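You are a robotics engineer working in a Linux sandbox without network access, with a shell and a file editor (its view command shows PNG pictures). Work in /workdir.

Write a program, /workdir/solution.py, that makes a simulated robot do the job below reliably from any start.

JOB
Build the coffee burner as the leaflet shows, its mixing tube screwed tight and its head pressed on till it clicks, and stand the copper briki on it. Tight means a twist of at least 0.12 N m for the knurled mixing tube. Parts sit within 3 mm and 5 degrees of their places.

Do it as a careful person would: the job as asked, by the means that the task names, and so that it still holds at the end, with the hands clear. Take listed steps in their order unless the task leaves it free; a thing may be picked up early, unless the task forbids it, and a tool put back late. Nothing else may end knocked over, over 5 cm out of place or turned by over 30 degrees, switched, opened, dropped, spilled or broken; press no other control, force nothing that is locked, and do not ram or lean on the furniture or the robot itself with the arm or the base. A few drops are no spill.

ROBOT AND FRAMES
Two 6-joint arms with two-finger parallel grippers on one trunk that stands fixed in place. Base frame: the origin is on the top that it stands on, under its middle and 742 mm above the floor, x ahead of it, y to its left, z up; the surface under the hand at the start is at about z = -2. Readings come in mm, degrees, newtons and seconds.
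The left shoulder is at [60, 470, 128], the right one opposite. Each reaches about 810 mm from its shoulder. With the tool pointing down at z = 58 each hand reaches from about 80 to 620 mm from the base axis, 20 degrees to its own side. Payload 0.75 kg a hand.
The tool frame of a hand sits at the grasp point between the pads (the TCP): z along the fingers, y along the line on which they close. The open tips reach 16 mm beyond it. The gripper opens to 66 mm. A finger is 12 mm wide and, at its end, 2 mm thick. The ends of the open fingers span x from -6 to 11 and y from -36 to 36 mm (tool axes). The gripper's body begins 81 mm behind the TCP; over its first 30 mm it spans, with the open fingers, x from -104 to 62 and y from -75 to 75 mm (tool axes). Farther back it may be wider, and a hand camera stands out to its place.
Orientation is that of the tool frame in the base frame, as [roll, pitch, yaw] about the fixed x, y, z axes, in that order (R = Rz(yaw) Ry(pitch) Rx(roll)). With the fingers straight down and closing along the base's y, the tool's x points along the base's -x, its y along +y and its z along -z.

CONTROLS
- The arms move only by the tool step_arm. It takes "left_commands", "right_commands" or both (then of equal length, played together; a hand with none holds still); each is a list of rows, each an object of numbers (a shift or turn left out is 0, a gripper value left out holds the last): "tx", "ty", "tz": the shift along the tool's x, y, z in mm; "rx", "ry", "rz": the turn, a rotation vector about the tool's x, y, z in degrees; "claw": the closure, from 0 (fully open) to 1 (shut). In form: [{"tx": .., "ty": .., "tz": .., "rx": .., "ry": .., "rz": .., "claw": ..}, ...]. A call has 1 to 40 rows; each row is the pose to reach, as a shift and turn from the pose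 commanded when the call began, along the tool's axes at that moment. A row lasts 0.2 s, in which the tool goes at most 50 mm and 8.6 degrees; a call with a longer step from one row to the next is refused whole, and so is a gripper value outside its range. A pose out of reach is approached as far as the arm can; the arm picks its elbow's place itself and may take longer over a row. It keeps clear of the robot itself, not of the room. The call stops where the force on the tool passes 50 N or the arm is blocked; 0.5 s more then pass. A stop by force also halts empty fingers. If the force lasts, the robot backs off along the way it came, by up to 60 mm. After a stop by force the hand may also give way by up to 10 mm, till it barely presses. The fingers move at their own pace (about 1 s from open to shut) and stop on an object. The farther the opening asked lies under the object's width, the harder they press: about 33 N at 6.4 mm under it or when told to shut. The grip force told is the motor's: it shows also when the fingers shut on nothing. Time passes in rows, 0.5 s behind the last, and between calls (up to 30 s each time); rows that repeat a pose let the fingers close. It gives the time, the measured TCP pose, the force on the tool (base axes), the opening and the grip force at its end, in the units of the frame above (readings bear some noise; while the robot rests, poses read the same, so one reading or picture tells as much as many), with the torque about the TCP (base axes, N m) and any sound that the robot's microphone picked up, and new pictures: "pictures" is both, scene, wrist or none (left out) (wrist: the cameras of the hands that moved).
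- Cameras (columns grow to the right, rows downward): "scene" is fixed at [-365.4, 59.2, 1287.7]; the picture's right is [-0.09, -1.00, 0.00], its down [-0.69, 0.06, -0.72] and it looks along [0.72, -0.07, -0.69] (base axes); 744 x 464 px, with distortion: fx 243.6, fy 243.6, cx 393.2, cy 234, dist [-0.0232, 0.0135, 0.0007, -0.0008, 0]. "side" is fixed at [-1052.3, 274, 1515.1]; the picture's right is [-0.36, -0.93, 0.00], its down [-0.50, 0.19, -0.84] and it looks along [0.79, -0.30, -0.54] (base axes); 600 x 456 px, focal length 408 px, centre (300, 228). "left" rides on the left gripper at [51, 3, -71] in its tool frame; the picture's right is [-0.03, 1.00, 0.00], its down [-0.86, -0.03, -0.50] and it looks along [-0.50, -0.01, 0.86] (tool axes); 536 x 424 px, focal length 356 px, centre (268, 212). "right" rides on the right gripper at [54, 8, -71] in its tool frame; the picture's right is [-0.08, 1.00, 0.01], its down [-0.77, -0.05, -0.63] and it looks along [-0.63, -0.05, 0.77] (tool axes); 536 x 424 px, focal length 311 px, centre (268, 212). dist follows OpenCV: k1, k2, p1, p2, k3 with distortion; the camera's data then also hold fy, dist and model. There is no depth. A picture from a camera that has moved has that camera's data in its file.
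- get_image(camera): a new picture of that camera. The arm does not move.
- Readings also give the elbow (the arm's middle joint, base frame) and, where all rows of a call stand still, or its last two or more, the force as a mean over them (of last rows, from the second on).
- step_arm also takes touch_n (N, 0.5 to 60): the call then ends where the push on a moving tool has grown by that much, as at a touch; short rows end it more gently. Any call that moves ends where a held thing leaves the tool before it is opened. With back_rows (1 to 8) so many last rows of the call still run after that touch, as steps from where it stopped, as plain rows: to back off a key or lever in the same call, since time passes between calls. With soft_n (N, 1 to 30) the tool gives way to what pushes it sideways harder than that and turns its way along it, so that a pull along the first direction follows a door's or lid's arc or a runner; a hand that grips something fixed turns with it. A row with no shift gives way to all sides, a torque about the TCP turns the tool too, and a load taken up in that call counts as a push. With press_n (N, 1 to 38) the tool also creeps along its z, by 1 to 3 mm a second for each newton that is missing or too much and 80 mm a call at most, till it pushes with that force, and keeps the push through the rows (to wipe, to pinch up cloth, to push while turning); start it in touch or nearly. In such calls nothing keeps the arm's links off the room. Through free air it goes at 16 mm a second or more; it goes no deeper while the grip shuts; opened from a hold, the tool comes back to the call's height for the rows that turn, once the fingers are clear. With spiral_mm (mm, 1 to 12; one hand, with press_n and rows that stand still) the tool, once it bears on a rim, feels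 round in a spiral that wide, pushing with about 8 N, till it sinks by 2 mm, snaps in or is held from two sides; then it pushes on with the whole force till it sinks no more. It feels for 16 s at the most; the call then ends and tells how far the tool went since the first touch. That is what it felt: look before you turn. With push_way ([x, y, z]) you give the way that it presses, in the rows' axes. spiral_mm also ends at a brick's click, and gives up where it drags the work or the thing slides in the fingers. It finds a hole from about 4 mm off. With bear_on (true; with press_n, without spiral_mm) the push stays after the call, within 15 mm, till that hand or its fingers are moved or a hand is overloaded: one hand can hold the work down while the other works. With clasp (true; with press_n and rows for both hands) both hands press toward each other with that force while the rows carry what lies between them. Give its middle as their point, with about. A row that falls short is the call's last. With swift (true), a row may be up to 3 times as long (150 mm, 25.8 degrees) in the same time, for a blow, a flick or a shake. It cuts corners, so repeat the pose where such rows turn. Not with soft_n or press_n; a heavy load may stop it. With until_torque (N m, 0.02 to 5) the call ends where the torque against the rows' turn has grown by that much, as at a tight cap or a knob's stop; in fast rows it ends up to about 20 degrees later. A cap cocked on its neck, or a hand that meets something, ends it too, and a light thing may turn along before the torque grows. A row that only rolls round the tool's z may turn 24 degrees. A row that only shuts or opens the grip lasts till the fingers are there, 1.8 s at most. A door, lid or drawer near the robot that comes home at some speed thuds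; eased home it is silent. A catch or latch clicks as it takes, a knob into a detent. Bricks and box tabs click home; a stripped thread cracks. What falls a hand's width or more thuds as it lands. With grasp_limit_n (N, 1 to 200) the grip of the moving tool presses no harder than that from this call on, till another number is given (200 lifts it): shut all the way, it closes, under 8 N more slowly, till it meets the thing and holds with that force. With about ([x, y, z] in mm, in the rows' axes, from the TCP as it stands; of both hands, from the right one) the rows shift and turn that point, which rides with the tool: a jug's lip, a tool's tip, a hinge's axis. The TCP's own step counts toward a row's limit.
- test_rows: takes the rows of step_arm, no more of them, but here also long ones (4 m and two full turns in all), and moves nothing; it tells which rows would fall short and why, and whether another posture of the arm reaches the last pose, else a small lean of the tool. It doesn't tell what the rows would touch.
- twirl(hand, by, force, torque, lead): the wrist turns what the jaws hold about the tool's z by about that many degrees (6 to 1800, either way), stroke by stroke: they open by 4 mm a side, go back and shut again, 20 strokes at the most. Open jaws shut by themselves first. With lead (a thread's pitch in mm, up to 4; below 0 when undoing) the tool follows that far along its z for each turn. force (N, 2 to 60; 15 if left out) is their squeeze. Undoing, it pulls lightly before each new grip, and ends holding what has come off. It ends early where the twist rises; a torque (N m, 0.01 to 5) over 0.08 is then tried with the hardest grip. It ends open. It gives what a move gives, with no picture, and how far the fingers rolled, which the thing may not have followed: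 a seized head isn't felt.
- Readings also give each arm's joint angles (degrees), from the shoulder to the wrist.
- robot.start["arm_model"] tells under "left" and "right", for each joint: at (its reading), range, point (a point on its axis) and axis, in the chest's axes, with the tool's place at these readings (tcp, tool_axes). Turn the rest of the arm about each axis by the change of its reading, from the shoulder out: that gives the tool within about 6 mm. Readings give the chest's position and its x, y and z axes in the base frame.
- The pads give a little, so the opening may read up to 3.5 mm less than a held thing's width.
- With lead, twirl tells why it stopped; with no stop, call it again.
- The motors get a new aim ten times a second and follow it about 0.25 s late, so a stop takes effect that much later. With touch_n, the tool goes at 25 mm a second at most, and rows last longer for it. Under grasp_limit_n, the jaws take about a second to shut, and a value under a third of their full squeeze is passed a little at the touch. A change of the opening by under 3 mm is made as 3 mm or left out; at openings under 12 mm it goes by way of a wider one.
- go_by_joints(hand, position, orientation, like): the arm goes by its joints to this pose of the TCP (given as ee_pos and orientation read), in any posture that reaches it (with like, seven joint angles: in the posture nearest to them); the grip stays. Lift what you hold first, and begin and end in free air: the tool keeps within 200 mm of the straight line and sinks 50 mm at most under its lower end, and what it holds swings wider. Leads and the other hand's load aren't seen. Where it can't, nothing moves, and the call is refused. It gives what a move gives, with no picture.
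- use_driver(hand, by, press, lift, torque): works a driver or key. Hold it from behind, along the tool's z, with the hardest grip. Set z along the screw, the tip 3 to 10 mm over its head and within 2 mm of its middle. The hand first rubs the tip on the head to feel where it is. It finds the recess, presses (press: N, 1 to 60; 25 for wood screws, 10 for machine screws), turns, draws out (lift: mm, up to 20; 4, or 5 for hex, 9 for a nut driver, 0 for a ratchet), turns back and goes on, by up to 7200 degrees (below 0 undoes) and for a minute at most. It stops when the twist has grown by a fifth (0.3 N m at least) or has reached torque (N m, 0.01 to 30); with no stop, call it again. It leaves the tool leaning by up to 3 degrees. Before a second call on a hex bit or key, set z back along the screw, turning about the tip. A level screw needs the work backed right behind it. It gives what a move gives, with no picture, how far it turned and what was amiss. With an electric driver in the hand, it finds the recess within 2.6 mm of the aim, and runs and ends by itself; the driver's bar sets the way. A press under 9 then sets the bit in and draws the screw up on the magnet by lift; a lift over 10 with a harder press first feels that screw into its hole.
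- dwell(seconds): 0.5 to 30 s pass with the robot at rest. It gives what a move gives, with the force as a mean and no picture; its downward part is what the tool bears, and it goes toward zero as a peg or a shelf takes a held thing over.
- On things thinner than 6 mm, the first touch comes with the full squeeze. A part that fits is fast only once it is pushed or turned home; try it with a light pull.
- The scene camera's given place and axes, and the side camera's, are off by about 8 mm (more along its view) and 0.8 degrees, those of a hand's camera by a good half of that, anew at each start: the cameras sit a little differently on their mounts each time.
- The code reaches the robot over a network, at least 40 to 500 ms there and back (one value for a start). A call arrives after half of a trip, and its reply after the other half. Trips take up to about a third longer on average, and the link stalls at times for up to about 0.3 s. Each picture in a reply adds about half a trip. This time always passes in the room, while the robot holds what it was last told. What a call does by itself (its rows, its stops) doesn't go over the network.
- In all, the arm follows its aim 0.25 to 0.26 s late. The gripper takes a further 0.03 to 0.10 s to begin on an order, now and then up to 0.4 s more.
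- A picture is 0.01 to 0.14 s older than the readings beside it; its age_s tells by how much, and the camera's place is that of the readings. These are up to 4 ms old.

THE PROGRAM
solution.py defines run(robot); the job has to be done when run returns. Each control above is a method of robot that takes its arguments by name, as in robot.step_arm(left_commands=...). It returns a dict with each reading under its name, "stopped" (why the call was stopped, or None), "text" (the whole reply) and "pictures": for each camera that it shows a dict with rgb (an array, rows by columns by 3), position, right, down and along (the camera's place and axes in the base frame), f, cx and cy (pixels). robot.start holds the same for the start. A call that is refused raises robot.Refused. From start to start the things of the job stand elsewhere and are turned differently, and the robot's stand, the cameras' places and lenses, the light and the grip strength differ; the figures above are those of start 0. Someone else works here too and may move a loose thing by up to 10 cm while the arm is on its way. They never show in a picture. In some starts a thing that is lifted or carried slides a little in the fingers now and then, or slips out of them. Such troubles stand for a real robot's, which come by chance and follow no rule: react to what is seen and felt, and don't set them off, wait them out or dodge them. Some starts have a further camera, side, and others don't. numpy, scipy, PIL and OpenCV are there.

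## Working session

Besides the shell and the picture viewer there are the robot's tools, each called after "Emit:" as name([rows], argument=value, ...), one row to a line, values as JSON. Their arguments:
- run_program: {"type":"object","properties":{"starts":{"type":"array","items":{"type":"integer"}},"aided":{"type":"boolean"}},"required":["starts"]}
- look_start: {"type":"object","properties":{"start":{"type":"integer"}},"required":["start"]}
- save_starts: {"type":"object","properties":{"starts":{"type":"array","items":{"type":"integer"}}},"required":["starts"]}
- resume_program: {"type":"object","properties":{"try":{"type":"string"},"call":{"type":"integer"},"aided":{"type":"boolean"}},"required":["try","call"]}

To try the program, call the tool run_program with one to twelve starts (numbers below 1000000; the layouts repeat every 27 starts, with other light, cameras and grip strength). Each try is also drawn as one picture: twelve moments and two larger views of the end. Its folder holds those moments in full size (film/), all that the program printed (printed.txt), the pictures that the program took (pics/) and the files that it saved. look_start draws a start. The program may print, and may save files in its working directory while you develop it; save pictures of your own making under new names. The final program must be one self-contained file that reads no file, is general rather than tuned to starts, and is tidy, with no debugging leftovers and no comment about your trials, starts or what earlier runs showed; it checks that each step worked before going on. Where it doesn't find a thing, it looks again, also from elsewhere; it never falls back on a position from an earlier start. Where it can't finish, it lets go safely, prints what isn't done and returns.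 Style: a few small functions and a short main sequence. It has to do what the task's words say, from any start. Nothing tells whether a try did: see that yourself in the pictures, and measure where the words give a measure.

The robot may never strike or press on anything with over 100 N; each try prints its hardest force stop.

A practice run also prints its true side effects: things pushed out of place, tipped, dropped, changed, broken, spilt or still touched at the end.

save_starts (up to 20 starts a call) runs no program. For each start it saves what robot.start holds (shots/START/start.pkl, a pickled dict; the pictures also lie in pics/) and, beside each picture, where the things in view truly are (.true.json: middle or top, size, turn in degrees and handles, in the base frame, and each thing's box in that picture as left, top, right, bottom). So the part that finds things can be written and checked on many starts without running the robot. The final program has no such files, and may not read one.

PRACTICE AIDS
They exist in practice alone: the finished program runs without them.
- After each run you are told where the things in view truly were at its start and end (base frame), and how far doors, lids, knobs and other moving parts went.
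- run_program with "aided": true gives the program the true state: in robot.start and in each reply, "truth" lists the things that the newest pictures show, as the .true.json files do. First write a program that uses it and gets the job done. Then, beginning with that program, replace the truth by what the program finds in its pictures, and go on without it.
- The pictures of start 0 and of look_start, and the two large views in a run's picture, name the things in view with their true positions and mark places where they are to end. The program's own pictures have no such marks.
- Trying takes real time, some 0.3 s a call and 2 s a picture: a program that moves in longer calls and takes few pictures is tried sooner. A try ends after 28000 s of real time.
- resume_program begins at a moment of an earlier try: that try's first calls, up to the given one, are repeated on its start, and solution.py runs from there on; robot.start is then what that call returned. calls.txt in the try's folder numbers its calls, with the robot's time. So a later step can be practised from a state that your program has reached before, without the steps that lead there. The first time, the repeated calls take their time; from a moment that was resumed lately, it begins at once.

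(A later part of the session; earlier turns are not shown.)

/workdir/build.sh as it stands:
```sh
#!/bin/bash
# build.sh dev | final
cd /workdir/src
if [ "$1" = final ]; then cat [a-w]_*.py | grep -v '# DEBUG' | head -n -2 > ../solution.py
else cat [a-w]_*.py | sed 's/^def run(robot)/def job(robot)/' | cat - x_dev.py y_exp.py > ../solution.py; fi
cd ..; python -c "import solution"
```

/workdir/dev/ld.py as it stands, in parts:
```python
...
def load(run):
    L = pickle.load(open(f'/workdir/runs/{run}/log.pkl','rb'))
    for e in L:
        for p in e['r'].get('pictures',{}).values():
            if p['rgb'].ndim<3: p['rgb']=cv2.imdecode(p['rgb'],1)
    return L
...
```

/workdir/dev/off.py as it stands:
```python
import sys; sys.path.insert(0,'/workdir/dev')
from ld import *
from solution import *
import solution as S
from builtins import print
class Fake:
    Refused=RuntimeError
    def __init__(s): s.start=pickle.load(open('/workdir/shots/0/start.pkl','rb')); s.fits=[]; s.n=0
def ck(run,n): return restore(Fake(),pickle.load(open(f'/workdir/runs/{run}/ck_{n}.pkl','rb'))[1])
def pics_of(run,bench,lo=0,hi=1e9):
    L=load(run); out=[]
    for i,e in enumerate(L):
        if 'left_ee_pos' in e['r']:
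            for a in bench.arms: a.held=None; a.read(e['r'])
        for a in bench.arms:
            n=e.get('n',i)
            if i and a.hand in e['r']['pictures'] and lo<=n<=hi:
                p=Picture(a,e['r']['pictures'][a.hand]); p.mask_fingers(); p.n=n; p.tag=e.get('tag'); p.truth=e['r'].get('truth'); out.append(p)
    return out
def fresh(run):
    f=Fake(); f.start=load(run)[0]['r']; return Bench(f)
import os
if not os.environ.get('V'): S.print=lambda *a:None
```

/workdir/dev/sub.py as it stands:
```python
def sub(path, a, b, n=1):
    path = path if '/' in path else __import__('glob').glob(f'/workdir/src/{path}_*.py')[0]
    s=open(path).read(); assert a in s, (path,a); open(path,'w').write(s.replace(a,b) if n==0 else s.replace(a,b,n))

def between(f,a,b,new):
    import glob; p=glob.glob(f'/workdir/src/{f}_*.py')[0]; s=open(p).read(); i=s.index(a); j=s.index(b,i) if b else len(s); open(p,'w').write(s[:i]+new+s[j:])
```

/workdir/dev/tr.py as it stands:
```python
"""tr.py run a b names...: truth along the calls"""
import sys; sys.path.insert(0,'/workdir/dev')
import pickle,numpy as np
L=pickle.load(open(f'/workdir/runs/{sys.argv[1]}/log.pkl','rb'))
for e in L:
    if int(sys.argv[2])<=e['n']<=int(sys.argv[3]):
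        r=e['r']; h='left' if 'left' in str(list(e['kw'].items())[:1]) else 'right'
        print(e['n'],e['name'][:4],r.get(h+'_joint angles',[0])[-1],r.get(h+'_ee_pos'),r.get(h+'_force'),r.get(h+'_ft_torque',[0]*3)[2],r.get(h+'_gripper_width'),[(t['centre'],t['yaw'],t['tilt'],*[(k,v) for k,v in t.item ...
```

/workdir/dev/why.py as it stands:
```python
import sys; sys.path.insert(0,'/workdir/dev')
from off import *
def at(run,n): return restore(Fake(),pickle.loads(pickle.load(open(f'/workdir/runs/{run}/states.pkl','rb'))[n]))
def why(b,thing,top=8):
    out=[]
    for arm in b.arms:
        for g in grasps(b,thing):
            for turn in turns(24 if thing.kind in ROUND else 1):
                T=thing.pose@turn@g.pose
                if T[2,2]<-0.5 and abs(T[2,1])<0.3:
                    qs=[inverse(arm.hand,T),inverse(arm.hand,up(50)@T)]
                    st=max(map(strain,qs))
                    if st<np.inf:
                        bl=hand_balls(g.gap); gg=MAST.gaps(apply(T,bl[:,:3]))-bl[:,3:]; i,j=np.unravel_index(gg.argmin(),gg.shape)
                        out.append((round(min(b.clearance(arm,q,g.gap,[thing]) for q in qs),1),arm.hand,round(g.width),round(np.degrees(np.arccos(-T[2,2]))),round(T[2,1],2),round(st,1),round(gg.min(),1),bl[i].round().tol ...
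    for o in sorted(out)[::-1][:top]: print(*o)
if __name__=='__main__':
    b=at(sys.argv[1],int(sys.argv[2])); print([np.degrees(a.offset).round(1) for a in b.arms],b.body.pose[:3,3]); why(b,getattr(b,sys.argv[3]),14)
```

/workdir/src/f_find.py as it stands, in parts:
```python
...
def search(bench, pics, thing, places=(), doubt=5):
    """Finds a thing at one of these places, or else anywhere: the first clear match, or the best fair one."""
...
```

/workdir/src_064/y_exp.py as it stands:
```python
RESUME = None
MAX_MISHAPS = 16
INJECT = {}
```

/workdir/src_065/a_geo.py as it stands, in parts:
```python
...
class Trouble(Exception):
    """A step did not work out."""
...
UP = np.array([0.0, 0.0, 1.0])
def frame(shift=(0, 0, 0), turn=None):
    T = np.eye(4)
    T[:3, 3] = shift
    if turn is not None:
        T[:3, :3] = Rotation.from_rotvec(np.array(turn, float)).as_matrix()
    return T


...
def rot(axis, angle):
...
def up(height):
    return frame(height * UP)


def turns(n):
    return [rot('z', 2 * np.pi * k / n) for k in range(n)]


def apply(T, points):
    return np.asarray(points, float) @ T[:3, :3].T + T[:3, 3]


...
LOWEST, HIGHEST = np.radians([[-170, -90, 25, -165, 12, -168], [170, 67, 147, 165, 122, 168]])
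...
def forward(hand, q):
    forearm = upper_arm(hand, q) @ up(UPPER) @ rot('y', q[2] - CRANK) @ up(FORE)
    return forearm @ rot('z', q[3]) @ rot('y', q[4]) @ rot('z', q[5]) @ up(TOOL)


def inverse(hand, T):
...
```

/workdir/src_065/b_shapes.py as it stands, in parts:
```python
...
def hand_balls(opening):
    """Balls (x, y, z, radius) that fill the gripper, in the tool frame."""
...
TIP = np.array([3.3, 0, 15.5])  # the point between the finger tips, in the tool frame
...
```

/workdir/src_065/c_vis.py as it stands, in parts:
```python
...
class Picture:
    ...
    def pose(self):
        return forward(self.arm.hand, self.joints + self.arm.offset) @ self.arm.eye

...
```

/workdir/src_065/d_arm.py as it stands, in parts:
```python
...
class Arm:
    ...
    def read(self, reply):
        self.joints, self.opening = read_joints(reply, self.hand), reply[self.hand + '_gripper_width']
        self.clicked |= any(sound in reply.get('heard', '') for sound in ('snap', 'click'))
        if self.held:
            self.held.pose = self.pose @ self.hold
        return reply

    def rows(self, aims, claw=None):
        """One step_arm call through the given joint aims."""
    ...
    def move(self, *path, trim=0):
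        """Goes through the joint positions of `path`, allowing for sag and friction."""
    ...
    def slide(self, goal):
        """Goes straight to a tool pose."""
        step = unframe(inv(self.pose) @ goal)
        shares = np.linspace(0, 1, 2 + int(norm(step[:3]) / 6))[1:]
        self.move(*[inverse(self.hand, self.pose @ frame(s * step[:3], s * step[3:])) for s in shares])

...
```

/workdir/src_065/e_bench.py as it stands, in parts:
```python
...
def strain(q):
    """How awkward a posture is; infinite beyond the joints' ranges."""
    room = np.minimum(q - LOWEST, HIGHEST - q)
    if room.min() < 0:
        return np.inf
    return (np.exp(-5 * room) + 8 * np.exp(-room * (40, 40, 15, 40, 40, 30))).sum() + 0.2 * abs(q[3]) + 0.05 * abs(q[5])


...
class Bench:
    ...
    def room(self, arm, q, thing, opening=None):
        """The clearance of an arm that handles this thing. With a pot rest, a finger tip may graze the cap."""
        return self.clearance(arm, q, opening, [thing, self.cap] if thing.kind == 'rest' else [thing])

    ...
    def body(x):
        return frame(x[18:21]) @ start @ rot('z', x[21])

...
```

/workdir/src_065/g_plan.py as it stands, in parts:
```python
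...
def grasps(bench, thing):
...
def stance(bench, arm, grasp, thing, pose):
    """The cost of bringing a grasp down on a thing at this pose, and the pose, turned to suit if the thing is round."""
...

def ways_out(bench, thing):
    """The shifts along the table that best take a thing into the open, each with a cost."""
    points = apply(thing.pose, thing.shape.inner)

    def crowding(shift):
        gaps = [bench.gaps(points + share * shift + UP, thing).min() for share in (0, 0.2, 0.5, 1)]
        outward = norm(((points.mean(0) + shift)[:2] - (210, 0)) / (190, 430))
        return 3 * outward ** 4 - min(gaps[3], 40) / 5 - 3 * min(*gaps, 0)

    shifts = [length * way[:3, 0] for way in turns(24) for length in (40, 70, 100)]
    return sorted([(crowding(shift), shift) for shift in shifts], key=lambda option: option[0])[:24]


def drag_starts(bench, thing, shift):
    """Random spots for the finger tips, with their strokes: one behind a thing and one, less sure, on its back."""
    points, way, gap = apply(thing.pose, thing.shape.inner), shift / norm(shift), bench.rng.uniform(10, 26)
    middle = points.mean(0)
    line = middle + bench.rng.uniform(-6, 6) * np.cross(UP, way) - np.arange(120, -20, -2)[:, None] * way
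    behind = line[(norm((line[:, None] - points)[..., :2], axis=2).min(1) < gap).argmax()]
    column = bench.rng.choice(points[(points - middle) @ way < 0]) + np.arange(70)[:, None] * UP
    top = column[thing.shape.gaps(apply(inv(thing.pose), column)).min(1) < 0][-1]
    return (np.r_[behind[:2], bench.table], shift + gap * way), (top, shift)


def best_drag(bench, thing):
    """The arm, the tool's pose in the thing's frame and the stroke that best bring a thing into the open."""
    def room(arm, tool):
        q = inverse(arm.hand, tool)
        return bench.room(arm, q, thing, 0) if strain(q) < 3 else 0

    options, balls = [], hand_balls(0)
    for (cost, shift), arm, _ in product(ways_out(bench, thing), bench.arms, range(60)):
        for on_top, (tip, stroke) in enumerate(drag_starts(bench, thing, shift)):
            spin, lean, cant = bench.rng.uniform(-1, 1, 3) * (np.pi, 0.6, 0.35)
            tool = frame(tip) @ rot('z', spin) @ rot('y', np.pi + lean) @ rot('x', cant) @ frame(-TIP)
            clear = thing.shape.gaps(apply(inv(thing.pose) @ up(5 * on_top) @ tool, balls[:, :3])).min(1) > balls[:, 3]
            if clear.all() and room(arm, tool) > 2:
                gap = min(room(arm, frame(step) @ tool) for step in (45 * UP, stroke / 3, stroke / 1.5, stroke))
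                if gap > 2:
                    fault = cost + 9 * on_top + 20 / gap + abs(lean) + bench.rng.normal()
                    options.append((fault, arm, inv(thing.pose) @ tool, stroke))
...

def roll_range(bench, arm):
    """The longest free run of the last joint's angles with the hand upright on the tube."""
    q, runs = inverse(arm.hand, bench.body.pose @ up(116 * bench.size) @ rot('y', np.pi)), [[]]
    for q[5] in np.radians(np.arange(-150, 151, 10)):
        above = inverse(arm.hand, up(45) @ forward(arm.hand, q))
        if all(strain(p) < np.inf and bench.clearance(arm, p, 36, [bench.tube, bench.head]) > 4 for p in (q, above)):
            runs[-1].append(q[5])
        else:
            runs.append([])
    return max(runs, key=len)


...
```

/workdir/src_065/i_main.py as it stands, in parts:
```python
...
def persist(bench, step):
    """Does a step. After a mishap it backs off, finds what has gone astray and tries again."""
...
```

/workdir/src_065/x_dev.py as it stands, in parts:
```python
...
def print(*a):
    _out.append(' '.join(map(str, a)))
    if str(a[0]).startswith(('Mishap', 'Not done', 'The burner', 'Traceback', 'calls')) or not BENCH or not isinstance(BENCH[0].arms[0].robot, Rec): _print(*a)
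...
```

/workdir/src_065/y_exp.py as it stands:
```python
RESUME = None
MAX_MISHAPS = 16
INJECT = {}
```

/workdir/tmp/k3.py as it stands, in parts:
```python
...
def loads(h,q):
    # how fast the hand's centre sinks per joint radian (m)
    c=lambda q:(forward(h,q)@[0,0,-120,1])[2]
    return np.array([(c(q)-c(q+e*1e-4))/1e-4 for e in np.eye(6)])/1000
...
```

View /workdir/tmp/a.png

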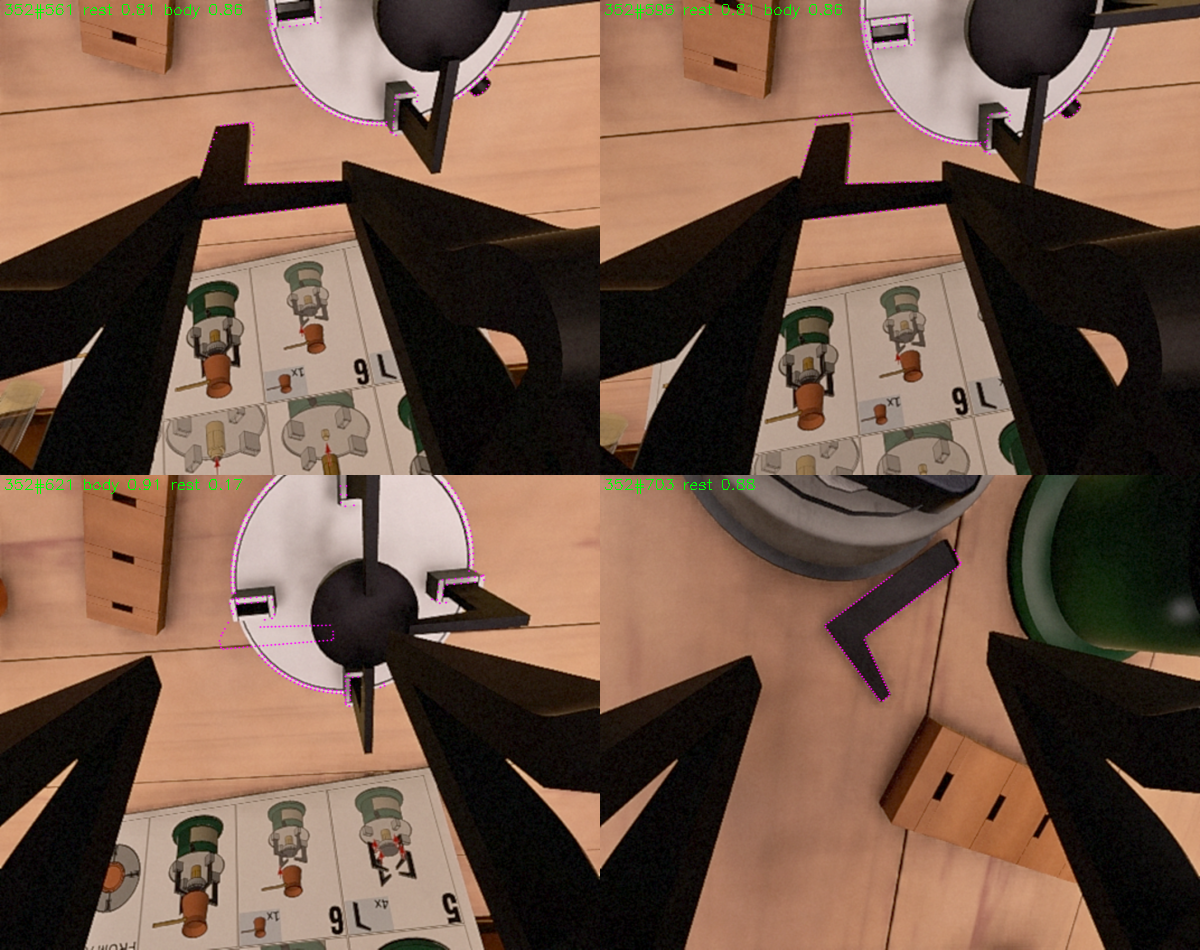

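```bash
cd /workdir; python dev/tr.py 065_start352 534 584 "pot rest" | awk '$1==536||$1==549||$1==557||$1==564||$1==583' | cut -c1-200; cat > tmp/t13.py <<'E'
import glob,re,collections
C=collections.Counter(); rows=[]
for r in sorted(glob.glob('/workdir/runs/0[3-6]*')):
    try: t=open(r+'/out.txt').read()
    except: continue
    if r.split('/')[-1][:3]<'036': continue
    m=re.findall(r'^cal .*\]\] ([\d.]+)',t,re.M); size=float(m[-1]) if m else 1
    for blk in re.split(r'\n(?=== )',t):
        h=blk.split('\n')[0]; k=h.split()[2] if h.startswith('==') else ''
        if k not in('rest','tube','head','cap') or ' over ' not in blk: continue
        if float(re.findall(r'-?[\d.]+(?:e[-+]\d+)?',h)[-1])<50: continue
        tries=blk.split(' over ')[1:]; res='ok' if re.search(r'seat \w+ .*\n?(?!Mishap)',blk) and 'does not sit' not in blk else (re.search('Mishap: (.*)',blk) or [0,'?'])[1][:30]
        C[k,len(tries),res]+=1
        d=[]
        for tr in tries:
            d.append([float(re.findall(r'land (-?[\d.]+)',s)[-1]) for s in tr.split('sunk')[1:] if 'land' in s])
        ih=[round(sum(float(x)**2 for x in s.split()[:2])**.5,1) for s in re.findall(r'in hand \w+ [\d.]+ \[(.*?)\]',blk)]
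        if len(tries)>1 or k=='rest' and (len(d[0])>1 or res!='ok'): rows.append((k,r[-12:-9]+r[-3:],size,d,ih,res))
for k in sorted(C): print(k,C[k])
for r in rows:
    if len(r[3])>1 or r[5]!='ok': print(*r)
print(sorted((round((r[3][-1][0]-r[3][-1][-1])/r[2],1),r[3][-1][0],r[3][-1][-1]) for r in rows if r[0]=='rest' and r[5]=='ok' and len(r[3][-1])>1))
E
python tmp/t13.py
```

```text
536 step 69.7 [175.1, -54.8, 198.2] [-1.6, -7.3, -2.6] -0.09 40.0 [([140.0, 27.0, 116.0], 96.0, 0), ([177.0, -3.0, 116.0], 6.0, 0), ([177.0, -61.0, 161.0], -84.0, 2), ([110.0, -10.0, 116.0], -174.0, 0
549 step 77.3 [144.6, -34.4, 176.6] [-0.2, -0.7, -2.1] 0.03 40.0 [([140.0, 27.0, 116.0], 96.0, 0), ([177.0, -3.0, 116.0], 6.0, 0), ([149.0, -40.0, 140.0], -85.0, 4), ([110.0, -10.0, 116.0], -174.0, 0)
557 step 77.3 [145.2, -31.3, 171.4] [-0.9, -5.5, 4.6] -0.05 40.0 [([140.0, 27.0, 116.0], 96.0, 0), ([177.0, -3.0, 116.0], 6.0, 0), ([149.0, -38.0, 135.0], -85.0, 5), ([110.0, -10.0, 116.0], -174.0, 0)
564 step 74.2 [144.4, -33.0, 174.8] [-1.0, -4.2, -2.0] 0.08 40.0 [([140.0, 27.0, 116.0], 96.0, 0), ([177.0, -3.0, 116.0], 6.0, 0), ([145.0, -39.0, 138.0], -85.0, 3), ([110.0, -10.0, 116.0], -174.0, 0)
583 step 73.6 [149.5, -32.8, 174.2] [-1.1, -1.2, -2.5] -0.06 40.0 [([140.0, 27.0, 116.0], 96.0, 0), ([177.0, -3.0, 116.0], 6.0, 0), ([150.0, -39.0, 137.0], -85.0, 3), ([110.0, -10.0, 116.0], -174.0, 0
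('cap', 1, 'ok') 105
('head', 1, 'ok') 105
('head', 1, 'the head does not sit right') 2
('head', 1, 'the head is not seen where it ') 1
('rest', 1, 'ok') 420
('rest', 1, 'the rest is not seen where it ') 1
('rest', 2, 'ok') 5
('rest', 2, 'the rest is not seen where it ') 1
('rest', 3, 'ok') 9
('rest', 4, 'the rest is not seen where it ') 1
('rest', 5, 'ok') 1
('rest', 5, 'the rest does not go into its ') 1
('tube', 1, 'ok') 106
rest 036236 1.007 [[19.8, 19.4], [-0.6]] [8.0, 2.3, 1.3, 1.1] the rest is not seen where it 
rest 038246 1.034 [[22.4], [22.7, 22.9, 23.0, 22.9], [2.7]] [0.7, 0.1, 0.5] ok
rest 042259 1.084 [[28.9, 28.8, 28.8], [8.2, 7.8, 8.0]] [2.2, 1.8, 2.6, 0.3] ok
rest 042262 1.005 [[20.9, 20.6, 20.4, 20.5], [21.1, 20.8, 20.7, 20.6], [3.8]] [0.5, 0.1, 0.6] ok
rest 042263 1.007 [[21.8, 9.2, 5.5]] [3.5, 0.1] the rest is not seen where it 
rest 042265 1.065 [[22.7, 22.6, 22.6, 22.4], [22.8, 22.8, 22.9, 22.6], [1.5]] [1.3, 0.3, 0.2] ok
rest 043267 0.981 [[20.4, 20.1, 20.1, 19.9], [20.3, 20.0, 20.1, 19.8], [1.7]] [1.2, 0.1, 0.1] ok
rest 049280 0.952 [[20.7, 20.7, 20.9, 20.9], [3.9]] [2.3, 0.1, 1.9, 0.1] ok
rest 049280 0.952 [[26.3, 13.5, 13.0, 12.3], [12.5, 11.3, 9.5]] [0.2, 0.1] ok
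rest 049287 1.018 [[22.1, 22.1, 22.4, 22.4], [28.1, 28.1, 28.0, 27.7], [4.6, 4.7, 4.7]] [0.6, 2.1, 0.0, 0.2, 4.9, 0.2] ok
rest 052295 1.03 [[20.7, 20.6, 20.5], [21.7, 21.4, 21.5, 21.4], [22.3, 22.6, 22.7, 22.6], [23.3, 22.9, 23.0, 22.9], [23.5, 23.5, 3.6]] [0.3, 0.3, 0.7, 0.4, 0.2] ok
rest 052295 1.03 [[29.7, 29.6, 29.5, 29.9], [29.0, 29.4, 29.5], [1.4]] [0.7, 0.2, 0.1, 0.1, 5.6, 0.1] ok
rest 052295 1.03 [[20.8, 20.3, 20.7, 20.3], [20.5, 20.9, 20.7], [20.9, 20.8, 20.6], [20.5, 20.4, 20.4], [19.1, 19.0, 19.0, 19.0]] [3.4, 1.9, 3.6, 0.2, 0.4, 0.2, 4.4, 0.4, 0.1, 0.3] the rest does not go into its 
rest 058307 0.953 [[19.3, 19.1, 19.1, 19.4], [0.7]] [0.7, 0.3, 0.5, 0.5] ok
rest 060322 1.033 [[20.3, 20.4, 20.4, 20.4], [20.4, 20.3, 20.3, 20.8], [0.9]] [0.8, 0.2, 0.0] ok
rest 060322 1.033 [[21.9, 21.8], [22.1, 1.9]] [2.3, 0.1, 0.2, 0.2] ok
rest 061329 0.946 [[19.5, 19.5, 19.3, 18.8], [19.4, 19.4, 19.6, 19.2], [0.9]] [0.5, 0.1, 1.2, 0.1, 0.1, 0.1] ok
rest 063343 1.006 [[20.8, 21.3, 20.9, 21.0], [22.0, 21.8, 21.7, 21.8], [2.7]] [0.5, 0.3, 0.1] ok
rest 065352 0.958 [[19.9, 19.8, 19.5, 19.8], [21.7, 21.5, 21.3, 21.3], [22.1, 21.9, 21.9, 21.6], [22.2, 22.0, 4.0]] [4.2, 4.5, 0.4, 0.2] the rest is not seen where it 
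[(-0.4, 8.8, 9.2), (-0.3, 4.1, 4.4), (-0.3, 5.0, 5.3), (-0.3, 5.1, 5.4), (-0.3, 5.3, 5.6), (-0.3, 6.3, 6.6), (-0.3, 7.9, 8.2), (-0.2, 9.7, 9.9), (-0.1, 4.4, 4.5), (-0.1, 4.6, 4.7), (-0.1, 6.7, 6.8), (-0.1, 9.8, 9.9), (0.0, 4.3, 4.3), (0.0, 4.6, 4.6), (0.0, 5.0, 5.0), (0.0, 5.3, 5.3), (0.0, 5.4, 5.4), (0.0, 5.5, 5.5), (0.0, 5.5, 5.5), (0.0, 10.1, 10.1), (0.1, 4.7, 4.6), (0.1, 5.7, 5.6), (0.1, 6.4, 6.3), (0.1, 7.6, 7.5), (0.2, 4.5, 4.3), (0.2, 5.8, 5.6), (0.2, 6.8, 6.6), (0.2, 7.0, 6.8), (0.2, 8.2, 8.0), (0.3, 4.0, 3.7), (0.3, 4.1, 3.8), (0.3, 7.0, 6.7), (0.4, 6.4, 6.0), (0.4, 6.6, 6.2), (0.5, 5.8, 5.3), (0.5, 6.3, 5.8), (0.6, 4.8, 4.2), (1.0, 5.0, 4.0), (1.0, 5.3, 4.2), (1.1, 9.5, 8.4), (1.1, 11.1, 10.0), (1.2, 4.2, 3.0), (1.4, 5.1, 3.6), (1.5, 4.5, 3.0), (1.6, 8.5, 6.8), (1.8, 11.4, 9.5), (1.9, 4.8, 2.8), (2.1, 7.3, 5.1), (2.2, 5.8, 3.5), (2.4, 4.5, 2.2), (2.4, 8.3, 5.9), (2.6, 7.2, 4.5), (2.6, 7.5, 4.8), (3.2, 6.5, 3.1), (3.2, 12.5, 9.5), (4.3, 6.4, 2.0), (5.8, 7.4, 1.4), (11.4, 18.0, 6.8), (15.3, 17.7, 3.2), (15.3, 21.1, 5.8), (15.8, 20.3, 4.4), (16.5, 20.3, 4.3), (17.0, 20.2, 3.7), (17.1, 19.8, 2.1), (17.2, 20.8, 3.1), (17.4, 20.3, 3.6), (17.6, 20.3, 3.3), (17.8, 19.7, 2.9), (18.2, 22.3, 3.5), (18.3, 21.2, 3.3), (18.5, 20.9, 1.8), (18.8, 20.8, 0.7), (19.0, 21.0, 2.3), (19.1, 21.5, 2.0), (19.3, 20.1, 0.7), (19.3, 21.2, 1.4), (19.3, 23.5, 3.6), (19.4, 20.7, 1.7), (19.5, 19.8, 1.5), (19.6, 22.1, 1.9), (19.6, 22.1, 1.9), (19.7, 20.8, 0.9), (19.8, 21.9, 1.4), (19.9, 21.4, 2.1)]
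```

```bash
cd /workdir; cat > tmp/t14.py <<'E'
import sys; sys.path.insert(0,'/workdir/dev')
from why import *
run='065_start352'; L={e['n']:e for e in load(run)}; ST=pickle.load(open(f'/workdir/runs/{run}/states.pkl','rb'))
for n in list(range(712,724))+list(range(735,742)):
    a=pickle.loads(ST[n])['arms'][1]
    print(n,L[n]['name'][:4],np.degrees(a['joints']).round(1),np.degrees(a['aim']).round(1),forward('right',a['joints']+a['offset'])[:3,3].round(),L[n]['r'].get('right_force'))
print(np.degrees(a['offset'])); print([j['range'] for j in L[0]['r']['arm_model']['right']['joints']] if 'joints' in L[0]['r']['arm_model']['right'] else L[0]['r']['arm_model']['right'].keys())
E
python tmp/t14.py; sed -n '/#739/,$p' runs/065_start352/out.txt | grep -v 'tint\|truth' | cut -c1-150 | head -14; grep -h '!! #' runs/0[56]*/out.txt | grep -o 'reach.*' | grep -o '(row [0-9]*: [^;]*' | sed 's/(row [0-9]*: //' | sort | uniq -c | sort -rn | head
```

```text
712 step [ 103.9    8.6  127.8  -34.5   24.6 -155.3] [ 104.1    8.6  127.4  -34.    24.6 -155.6] [ 13. -86.  18.] [-0.5, 1.4, 1.7]
713 step [ 103.9    8.7  127.8  -33.3   24.7 -156.1] [ 104.1    8.6  127.4  -33.6   24.6 -155.9] [ 12. -88.  16.] [0.4, -3.4, 1.1]
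714 step [ 103.9    9.2  127.9  -33.6   24.3 -155.8] [ 103.9    9.3  127.4  -33.3   24.6 -156.1] [ 12. -89.  13.] [-0.9, 0.1, 2.9]
715 step [ 103.9    9.2  127.9  -33.6   24.3 -155.8] [ 103.9    9.6  127.5  -33.6   24.3 -155.8] [ 12. -89.  12.] [-0.4, -1.3, 6.1]
716 step [  97.1    9.6  127.4  -29.9   21.3 -165.8] [  96.3    9.7  126.7  -30.1   21.2 -165.8] [ 46. -78.  13.] [-2.0, -4.6, 6.1]
717 step [  97.1    3.   125.2  -21.4   29.3 -174.7] [  97.1    2.1  123.9  -21.5   29.4 -175.3] [ 46. -81.  57.] [-0.9, -0.6, -4.5]
718 step [  97.1    3.   125.1  -21.1   29.7 -174.7] [  97.1    2.3  124.7  -21.4   29.2 -174.7] [ 46. -82.  56.] [0.5, 1.6, -0.8]
719 step [  97.6    0.6  123.5  -20.    34.1 -174.8] [  97.6   -0.1  123.   -20.1   34.  -174.8] [ 46. -83.  77.] [-0.8, -0.8, -4.2]
720 step [  97.6    0.6  123.4  -20.    34.1 -174.8] [  97.6   -0.1  123.   -20.1   34.  -174.8] [ 46. -82.  77.] [0.0, -0.5, -4.4]
721 step [  98.    -1.1  122.2  -20.2   36.2 -174.8] [  98.    -1.8  121.7  -20.3   36.1 -174.8] [ 46. -80.  93.] [-0.6, -0.2, -4.0]
722 step [  98.    -1.1  122.2  -20.2   36.2 -174.8] [  98.    -1.8  121.7  -20.3   36.1 -174.8] [ 46. -80.  93.] [0.1, 0.3, -4.7]
723 step [  98.8   -3.1  120.3  -20.1   39.3 -174.9] [  98.8   -3.7  119.8  -20.2   39.2 -174.9] [ 43. -78. 114.] [-0.2, 0.6, -4.4]
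735 step [ 103.1  -11.1  107.8  -20.7   55.8 -175. ] [ 103.1  -11.7  107.2  -20.8   55.7 -175. ] [ 29. -77. 230.] [1.3, 0.0, -4.7]
736 step [ 103.1  -11.1  107.8  -20.7   55.8 -175. ] [ 103.1  -11.7  107.2  -20.8   55.7 -175. ] [ 29. -77. 230.] [0.2, -0.5, -3.5]
737 step [ 103.6  -12.   105.9  -20.9   58.  -175. ] [ 103.6  -12.6  105.3  -21.    57.9 -175. ] [ 28. -79. 246.] [0.5, -0.4, -4.0]
738 step [ 103.6  -12.   105.9  -20.9   58.  -175. ] [ 103.6  -12.6  105.3  -21.    57.9 -175. ] [ 28. -79. 246.] [0.0, -0.5, -3.5]
739 step [ 104.3  -12.6  103.3  -21.1   60.5 -175.1] [ 104.3  -13.2  102.7  -21.2   60.4 -175.1] [ 26. -80. 264.] [0.3, -0.3, -2.9]
740 step [ 104.3  -12.6  103.3  -21.1   60.5 -175.1] [ 104.3  -13.2  102.7  -21.2   60.4 -175.1] [ 26. -80. 264.] [0.5, -0.5, -3.6]
741 go_b [ 104.3  -13.2  103.2  -21.1   60.3 -175. ] [ 104.3  -14.3  102.7  -21.2   60.4 -175.1] [ 26. -81. 270.] [-1.6, 4.1, 0.9]
[ 0.91  0.41 -0.11 -1.92  1.6  -0.7 ]
dict_keys(['at', 'range', 'point', 'axis', 'slides', 'tcp', 'tool_axes'])
   !! #739 ['right hand out of reach, approached as far as the arm can: row 3 (row 3: joint 6 at its end (1 is at the shoulder); short by 6.0 mm and 1
   search rest 0.93 [ 77.08 -10.05  -4.97] [-0. -1.  0.]
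== #778 rest cost inf left lean 0 w 40.7 to [141.06 -53.33  79.93]
Mishap: the rest is out of reach
   !! #778 ['taken'] [66.0, 66.0]
   search rest 0.94 [78.04 -7.99 -4.97] [-0. -1.  0.]
== #814 rest cost inf left lean 0 w 40.7 to [141.06 -53.33  79.93]
Mishap: the rest is out of reach
   !! #814 ['taken'] [66.0, 66.0]
   search rest 0.92 [77.28 -7.42 -4.97] [-0. -1.  0.]
== #850 rest cost inf left lean 0 w 40.7 to [141.06 -53.33  79.93]
Mishap: the rest is out of reach
   !! #850 ['taken'] [66.0, 66.0]
Traceback line 1845, in run
     11 joint 6 at its end (1 is at the shoulder)
      6 the arm would meet the robot's body
```

```bash
cd /workdir; cat > tmp/t15.py <<'E'
import sys,time; sys.path.insert(0,'/workdir/dev')
from why import *
import collections
for n in (663,778):
    b=at('065_start352',n); t=[r for r in b.rests if r.seat is None][0]; t.lost=True
    print(n,t.pose[:3,3],apply(t.pose,[(0,0,66),(-35,0,66)]).round(),b.body.pose[:3,3],b.rack.pose[:3,3])
    W=ways_out(b,t); print([(round(c,1),s[:2].round().tolist()) for c,s in W[::2]])
    balls=hand_balls(0); rng=b.rng; res=[]
    pts=apply(t.pose,t.shape.inner)
    for k in range(30000):
        arm=b.arms[k%2]; tip=rng.choice(pts)+2*UP
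        spin,lean,cant=rng.uniform(-1,1,3)*(np.pi,0.8,0.6)
        tool=frame(tip)@rot('z',spin)@rot('y',np.pi+lean)@rot('x',cant)@frame(-TIP); q=inverse(arm.hand,tool)
        if strain(q)<3:
            g=b.room(arm,q,t,0)
            if g>2: res.append((round(g,1),arm.hand,tip[:2].round().tolist(),np.degrees([spin,lean,cant]).round().tolist()))
    print(len(res)); [print('  ',*r) for r in sorted(res)[::-1][:4]]; print('  ',sorted(res,key=lambda r:-r[2][1])[:2])
E
python tmp/t15.py | sed 's/np.float64//g'; python dev/ms.py 065_352:770 | tail -1; grep get_image runs/065_start352/calls.txt | tail -16 | awk '{printf "%s ", $1}'
```

```text
663 [ 52.74 -24.89  -3.82] [[  9. -74.  -4.]
 [ 35. -97.  -4.]] [136.16  -5.68  -6.  ] [ 118.35 -133.45   -5.74]
[((2.1), [-35.0, -61.0]), ((2.9), [-50.0, -87.0]), ((3.0), [-0.0, -40.0]), ((4.1), [-26.0, -97.0]), ((4.7), [40.0, 0.0]), ((4.8), [28.0, 28.0]), ((5.1), [20.0, -35.0]), ((5.2), [97.0, 26.0]), ((5.4), [71.0, 71.0]), ((5.4), [70.0, 0.0]), ((5.5), [-71.0, -71.0]), ((5.9), [49.0, 49.0])]
843
   23.5 right [26.0, -86.0] [45.0, -40.0, 2.0]
   23.0 right [21.0, -79.0] [76.0, -43.0, 15.0]
   21.5 right [26.0, -86.0] [75.0, -34.0, 19.0]
   21.5 right [21.0, -79.0] [5.0, -32.0, -23.0]
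   [((3.5), 'right', [52.0, -29.0], [82.0, -39.0, -20.0]), ((2.0), 'right', [41.0, -43.0], [161.0, -23.0, 19.0])]
778 [ 77.08 -10.05  -4.97] [[ 44. -67.  -5.]
 [ 74. -85.  -5.]] [136.16  -5.68  -6.  ] [ 118.35 -133.45   -5.74]
[((-1.1), [-50.0, -87.0]), ((1.1), [-20.0, -35.0]), ((1.4), [-35.0, -61.0]), ((6.1), [61.0, -35.0]), ((6.1), [100.0, 0.0]), ((6.2), [97.0, -26.0]), ((6.2), [18.0, 68.0]), ((6.2), [71.0, 71.0]), ((6.2), [68.0, 18.0]), ((6.3), [61.0, 35.0]), ((6.4), [50.0, 87.0]), ((6.5), [10.0, 39.0])]
350
   12.6 right [43.0, -60.0] [13.0, -44.0, -25.0]
   11.6 right [45.0, -62.0] [84.0, -44.0, 25.0]
   10.7 right [46.0, -58.0] [31.0, -39.0, -16.0]
   10.6 right [43.0, -60.0] [-92.0, 39.0, -24.0]
   [((4.3), 'right', [69.0, -27.0], [76.0, -42.0, -17.0]), ((2.4), 'right', [66.0, -29.0], [-51.0, 23.0, -32.0])]
818 820 822 824 826 828 830 832 836 838 840 842 844 846 848 850 
```

```bash
cd /workdir; python - <<'E'
import sys; sys.path.insert(0,'dev')
from sub import *
sub('d',"""        self.move(*[inverse(self.hand, self.pose @ frame(s * step[:3], s * step[3:])) for s in shares])""",
"""        poses = [self.pose @ frame(s * step[:3], s * step[3:]) for s in shares]
        self.move(*[inverse(self.hand, pose).clip(LOWEST, HIGHEST) for pose in poses])""")
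between('g','def ways_out','def roll_range','''def ways_out(bench, thing):
    """The shifts along the table that best take a thing into the open, where it can be gripped, each with a cost."""
    points, keys = apply(thing.pose, thing.shape.inner), list(product(bench.arms, grasps(bench, thing)))

    def crowding(shift):
        gaps = [bench.gaps(points + share * shift + UP, thing).min() for share in (0, 0.2, 0.5, 1)]
        outward = norm(((points.mean(0) + shift)[:2] - (210, 0)) / (190, 430))
        free = any(stance(bench, *key, thing, frame(shift) @ thing.pose)[0] < np.inf for key in keys)
        return 3 * outward ** 4 - min(gaps[3], 40) / 5 - 3 * min(*gaps, 0) - 12 * free

    shifts = [length * way[:3, 0] for way in turns(24) for length in (40, 70, 100)]
    return sorted([(crowding(shift), shift) for shift in shifts], key=lambda option: option[0])[:24]


def drag_starts(bench, thing, shift):
    """Random spots for the finger tips, with strokes and costs: one behind a thing and one, less sure, on its back."""
    points, way = apply(thing.pose, thing.shape.inner), shift / norm(shift)
    middle, gap, aside = points.mean(0), bench.rng.uniform(10, 26), bench.rng.normal(0, 7)
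    line = middle + aside * np.cross(UP, way) - np.arange(120, -20, -2)[:, None] * way
    behind = line[(norm((line[:, None] - points)[..., :2], axis=2).min(1) < gap).argmax()]
    column = bench.rng.choice(points) + np.arange(70)[:, None] * UP
    top = column[thing.shape.gaps(apply(inv(thing.pose), column)).min(1) < 0][-1]
    return (np.r_[behind[:2], bench.table], shift + gap * way, (aside / 5) ** 2), (top, shift, 9)


def best_drag(bench, thing):
    """The arm, the tool's pose in the thing's frame and the stroke that best bring a thing into the open."""
    def room(arm, tool):
        q = inverse(arm.hand, tool)
        return bench.room(arm, q, thing, 0) if strain(q) < 3 else 0

    options, balls = [], hand_balls(0)
    for (cost, shift), arm, _ in product(ways_out(bench, thing), bench.arms, range(100)):
        for on_top, (tip, stroke, doubt) in enumerate(drag_starts(bench, thing, shift)):
            spin, lean, cant = bench.rng.uniform(-1, 1, 3) * (np.pi, 0.8, 0.45)
            tool = frame(tip) @ rot('z', spin) @ rot('y', np.pi + lean) @ rot('x', cant) @ frame(-TIP)
            clear = thing.shape.gaps(apply(inv(thing.pose) @ up(5 * on_top) @ tool, balls[:, :3])).min(1) > balls[:, 3]
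            if clear.all() and room(arm, tool) > 2:
                steps = 45 * UP, stroke / 3, stroke / 1.5, stroke, stroke + 45 * UP
                gap = min(room(arm, frame(step) @ tool) for step in steps)
                if gap > 2:
                    fault = cost + doubt + 20 / gap + abs(lean) + bench.rng.normal()
                    options.append((fault, arm, inv(thing.pose) @ tool, stroke))
    if not options:
        raise Trouble(f'the {thing.kind} is out of reach')
    return min(options, key=lambda option: option[0])[1:]


''')
E
./build.sh; grep -h '^== .* drag' runs/*/out.txt | wc -l; grep '^== .* drag' runs/*/out.txt | cut -c6-130 | head -40
cat > tmp/t16.py <<'E'
import sys,time; sys.path.insert(0,'/workdir/dev')
from why import *
for n in (663,778):
    b=at('065_start352',n); t=[r for r in b.rests if r.seat is None][0]; t.lost=True; t0=time.time()
    W=ways_out(b,t); print([(float(round(c,1)),s[:2].round().tolist()) for c,s in W[:10]],time.time()-t0)
    for k in range(3):
        try:
            arm,hold,stroke=best_drag(b,t); T=t.pose@hold; print(arm.hand,apply(T,TIP),stroke,np.degrees(inverse(arm.hand,T)).round(),time.time()-t0)
        except Trouble as e: print(e)
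E
python tmp/t16.py
```

```text
88
036_start236/out.txt:== #958 drag rest left [ 1.99 -3.7  29.32] [-64.67 -26.79   0.  ]
036_start236/out.txt:== #1003 drag rest left [ 4.3  -4.45 11.38] [-49.5 -49.5   0. ]
036_start236/out.txt:== #1049 drag rest left [ 2.22  4.53 24.61] [-70.   0.   0.]
036_start236/out.txt:== #1094 drag rest left [-4.11  4.13 56.6 ] [-49.5 -49.5   0. ]
036_start236/out.txt:== #1139 drag rest left [ 1.35  3.26 35.08] [-49.5 -49.5   0. ]
036_start236/out.txt:== #1181 drag rest left [ 1.99  4.3  29.32] [-70.   0.   0.]
036_start236/out.txt:== #1227 drag rest left [ 2.22 -3.47 24.61] [-64.67  26.79   0.  ]
036_start236/out.txt:== #1273 drag rest left [-0.11  3.29 43.03] [-70.   0.   0.]
036_start236/out.txt:== #1318 drag rest left [ 1.27  4.08 51.35] [-70.   0.   0.]
036_start236/out.txt:== #1364 drag rest left [ 2.22  4.53 24.61] [-64.67 -26.79   0.  ]
036_start236/out.txt:== #1406 drag rest left [-2.31 -4.47  7.36] [-64.67 -26.79   0.  ]
042_start261/out.txt:== #721 drag rest right [ 5.34 -1.43 63.89] [70.  0.  0.]
042_start261/out.txt:== #775 drag rest right [ 6.97  1.61 27.74] [26.79 64.67  0.  ]
042_start261/out.txt:== #857 drag rest right [0.74 1.95 0.69] [26.79 64.67  0.  ]
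042_start261/out.txt:== #939 drag rest right [ 5.08  3.29 12.01] [-64.67 -26.79   0.  ]
042_start261/out.txt:== #1104 drag rest right [-1.34  3.8  60.99] [26.79 64.67  0.  ]
043_start266/out.txt:== #583 drag rest right [ 2.64 -3.66  2.84] [-38.27 -92.39   0.  ]
043_start267/out.txt:== #867 drag rest right [-3.43  3.75 66.17] [ 64.67 -26.79   0.  ]
043_start267/out.txt:== #1022 drag briki right [-20.06  -7.1   33.06] [ 92.39 -38.27   0.  ]
043_start267/out.txt:== #1073 drag briki right [-21.26 -14.11   1.83] [ 38.27 -92.39   0.  ]
043_start267/out.txt:== #1126 drag briki right [  6.52 -24.89  -2.37] [ 38.27 -92.39   0.  ]
043_start267/out.txt:== #1177 drag briki right [-17.42  -7.37  10.3 ] [ 70.71 -70.71   0.  ]
043_start267/out.txt:== #1230 drag briki right [-21.26 -13.92   1.79] [ 70.71 -70.71   0.  ]
043_start267/out.txt:== #1280 drag briki right [-20.88 -16.41   3.27] [ 70.71 -70.71   0.  ]
043_start267/out.txt:== #1332 drag briki right [-11.32  18.91  18.31] [ 70.71 -70.71   0.  ]
043_start267/out.txt:== #1387 drag briki right [-17.86   2.17  12.6 ] [ 70.71 -70.71   0.  ]
043_start267/out.txt:== #1439 drag briki right [-17.83   2.14  12.61] [ 70.71 -70.71   0.  ]
043_start267/out.txt:== #1490 drag briki right [-18.1   -2.13  33.01] [ 38.27 -92.39   0.  ]
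043_start267/out.txt:== #1540 drag briki right [-17.    -3.13  22.83] [ 38.27 -92.39   0.  ]
043_start269/out.txt:== #736 drag rest left [ 5.13  3.19 55.74] [-100.    0.    0.]
043_start269/out.txt:== #904 drag briki right [12.53 -0.86  2.55] [64.67 26.79  0.  ]
043_start269/out.txt:== #956 drag briki right [-5.58 -3.    5.8 ] [64.67 26.79  0.  ]
043_start269/out.txt:== #1008 drag briki right [-9.23  9.46 65.53] [ 0. 70.  0.]
043_start269/out.txt:== #1059 drag briki right [-4.01 14.55 18.3 ] [15.31 36.96  0.  ]
043_start269/out.txt:== #1109 drag briki right [21.65 -1.2  50.89] [92.39 38.27  0.  ]
043_start269/out.txt:== #1165 drag briki right [12.55 -0.86  2.44] [64.67 26.79  0.  ]
043_start269/out.txt:== #1215 drag briki right [12.6  -0.84  2.49] [100.   0.   0.]
043_start269/out.txt:== #1266 drag briki right [-12.93  17.84  26.29] [28.28 28.28  0.  ]
043_start269/out.txt:== #1318 drag briki right [-3.61 26.28 53.12] [64.67 26.79  0.  ]
043_start269/out.txt:== #1370 drag briki right [ 3.62 27.12  5.41] [  0. 100.   0.]
[(-9.9, [-35.0, -61.0]), (-9.7, [-10.0, -39.0]), (-9.1, [-50.0, -87.0]), (-9.0, [-18.0, -68.0]), (-9.0, [-0.0, -40.0]), (-8.0, [10.0, -39.0]), (-7.9, [-26.0, -97.0]), (-7.4, [-20.0, -35.0]), (-6.7, [-0.0, -70.0]), (-6.5, [-71.0, -71.0])] 1.9651618003845215
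right [ 17.52 -68.9   -2.16] [-35.   -60.62   0.  ] [ 101.   10.  130.  -38.   16. -146.] 12.802934885025024
right [ 31.38 -90.16  -2.15] [-35.   -60.62   0.  ] [ 109.   13.  125.  -44.   39. -100.] 23.360080003738403
right [ 31.38 -90.16  -2.15] [-10.35 -38.64   0.  ] [101.   7. 132. -40.  20.  72.] 33.82968091964722
[(-13.1, [-50.0, -87.0]), (-11.6, [-71.0, -71.0]), (-10.9, [-20.0, -35.0]), (-10.9, [-28.0, -28.0]), (-10.6, [-35.0, -61.0]), (-10.4, [-49.0, -49.0]), (-5.6, [35.0, -20.0]), (-4.9, [-26.0, -97.0]), (0.2, [-35.0, -20.0]), (6.1, [61.0, -35.0])] 1.9132699966430664
right [ 45.58 -61.11  -3.78] [-20.   -34.64   0.  ] [104.  13. 128. -61.  27. -76.] 12.405837774276733
right [ 45.03 -62.3   -3.31] [-50.  -86.6   0. ] [100.  13. 122. -33.  30.  61.] 22.7816002368927
right [ 56.54 -51.99  -3.85] [-49.5 -49.5   0. ] [ 96.  12. 126. -41.  19. 100.] 33.194011926651
```

```bash
cd /workdir; cat > src/y_exp.py <<'E'
RESUME = ('065_start352', 778)
MAX_MISHAPS = 8
INJECT = {}
def experiment(bench):
    for r in bench.rests: r.lost = False
    print(persist(bench, fit_rest))
E
./build.sh
```

```text
(no output)
```

Emit:
resume_program(try="065_start352", call=778, aided=true)

```text
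start 352: the program ran to its end; ended at 1669 s after 87 calls; force stops 0; side effects: the hand isn't clear of gazaki rest3; picture: runs/066_start352/film.png
truly, at the start (base frame, mm): burner body middle [143.0, -5.0, 50.0], turned 97.0 degrees; flame cap middle [316.0, 202.0, 2.0], turned -67.0 degrees; pot rest middle [79.0, -108.0, 33.0], turned -107.0 degrees; pot rest middle [112.0, -118.0, 33.0], turned -107.0 degrees; pot rest middle [145.0, -127.0, 33.0], turned -107.0 degrees; pot rest middle [178.0, -137.0, 33.0], turned -107.0 degrees; copper briki middle [198.0, -298.0, 38.0], turned -31.0 degrees; knurled mixing tube middle [228.0, 125.0, 7.0], turned 69.0 degrees; burner head middle [2.0, 144.0, 3.0], turned 170.0 degrees; cappuccino cup middle [473.0, 552.0, 29.0], turned -58.0 degrees; wine jug middle [468.0, 861.0, 51.0], turned -35.0 degrees; leaflet middle [470.0, -77.0, 124.0], turned -77.0 degrees; pot rest rack middle [125.0, -136.0, 6.0], turned -107.0 degrees
truly, at the end (base frame, mm): burner body middle [144.0, -6.0, 50.0], turned 96.0 degrees; flame cap middle [143.0, -6.0, 130.0], turned -76.0 degrees; pot rest middle [140.0, 28.0, 116.0], turned 96.0 degrees; pot rest middle [177.0, -3.0, 116.0], turned 6.0 degrees; pot rest middle [147.0, -38.0, 116.0], turned -84.0 degrees; pot rest middle [110.0, -9.0, 116.0], turned -174.0 degrees; copper briki middle [198.0, -298.0, 38.0], turned -31.0 degrees; burner head middle [144.0, -6.0, 122.0], turned -155.0 degrees; pot rest rack middle [124.0, -146.0, 6.0], turned -104.0 degrees; leaflet middle [470.0, -77.0, 124.0], turned -77.0 degrees; cappuccino cup middle [473.0, 552.0, 29.0], turned -58.0 degrees
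Mishap: no grasp suited the rest as it was
calls 865 cpu 19
```

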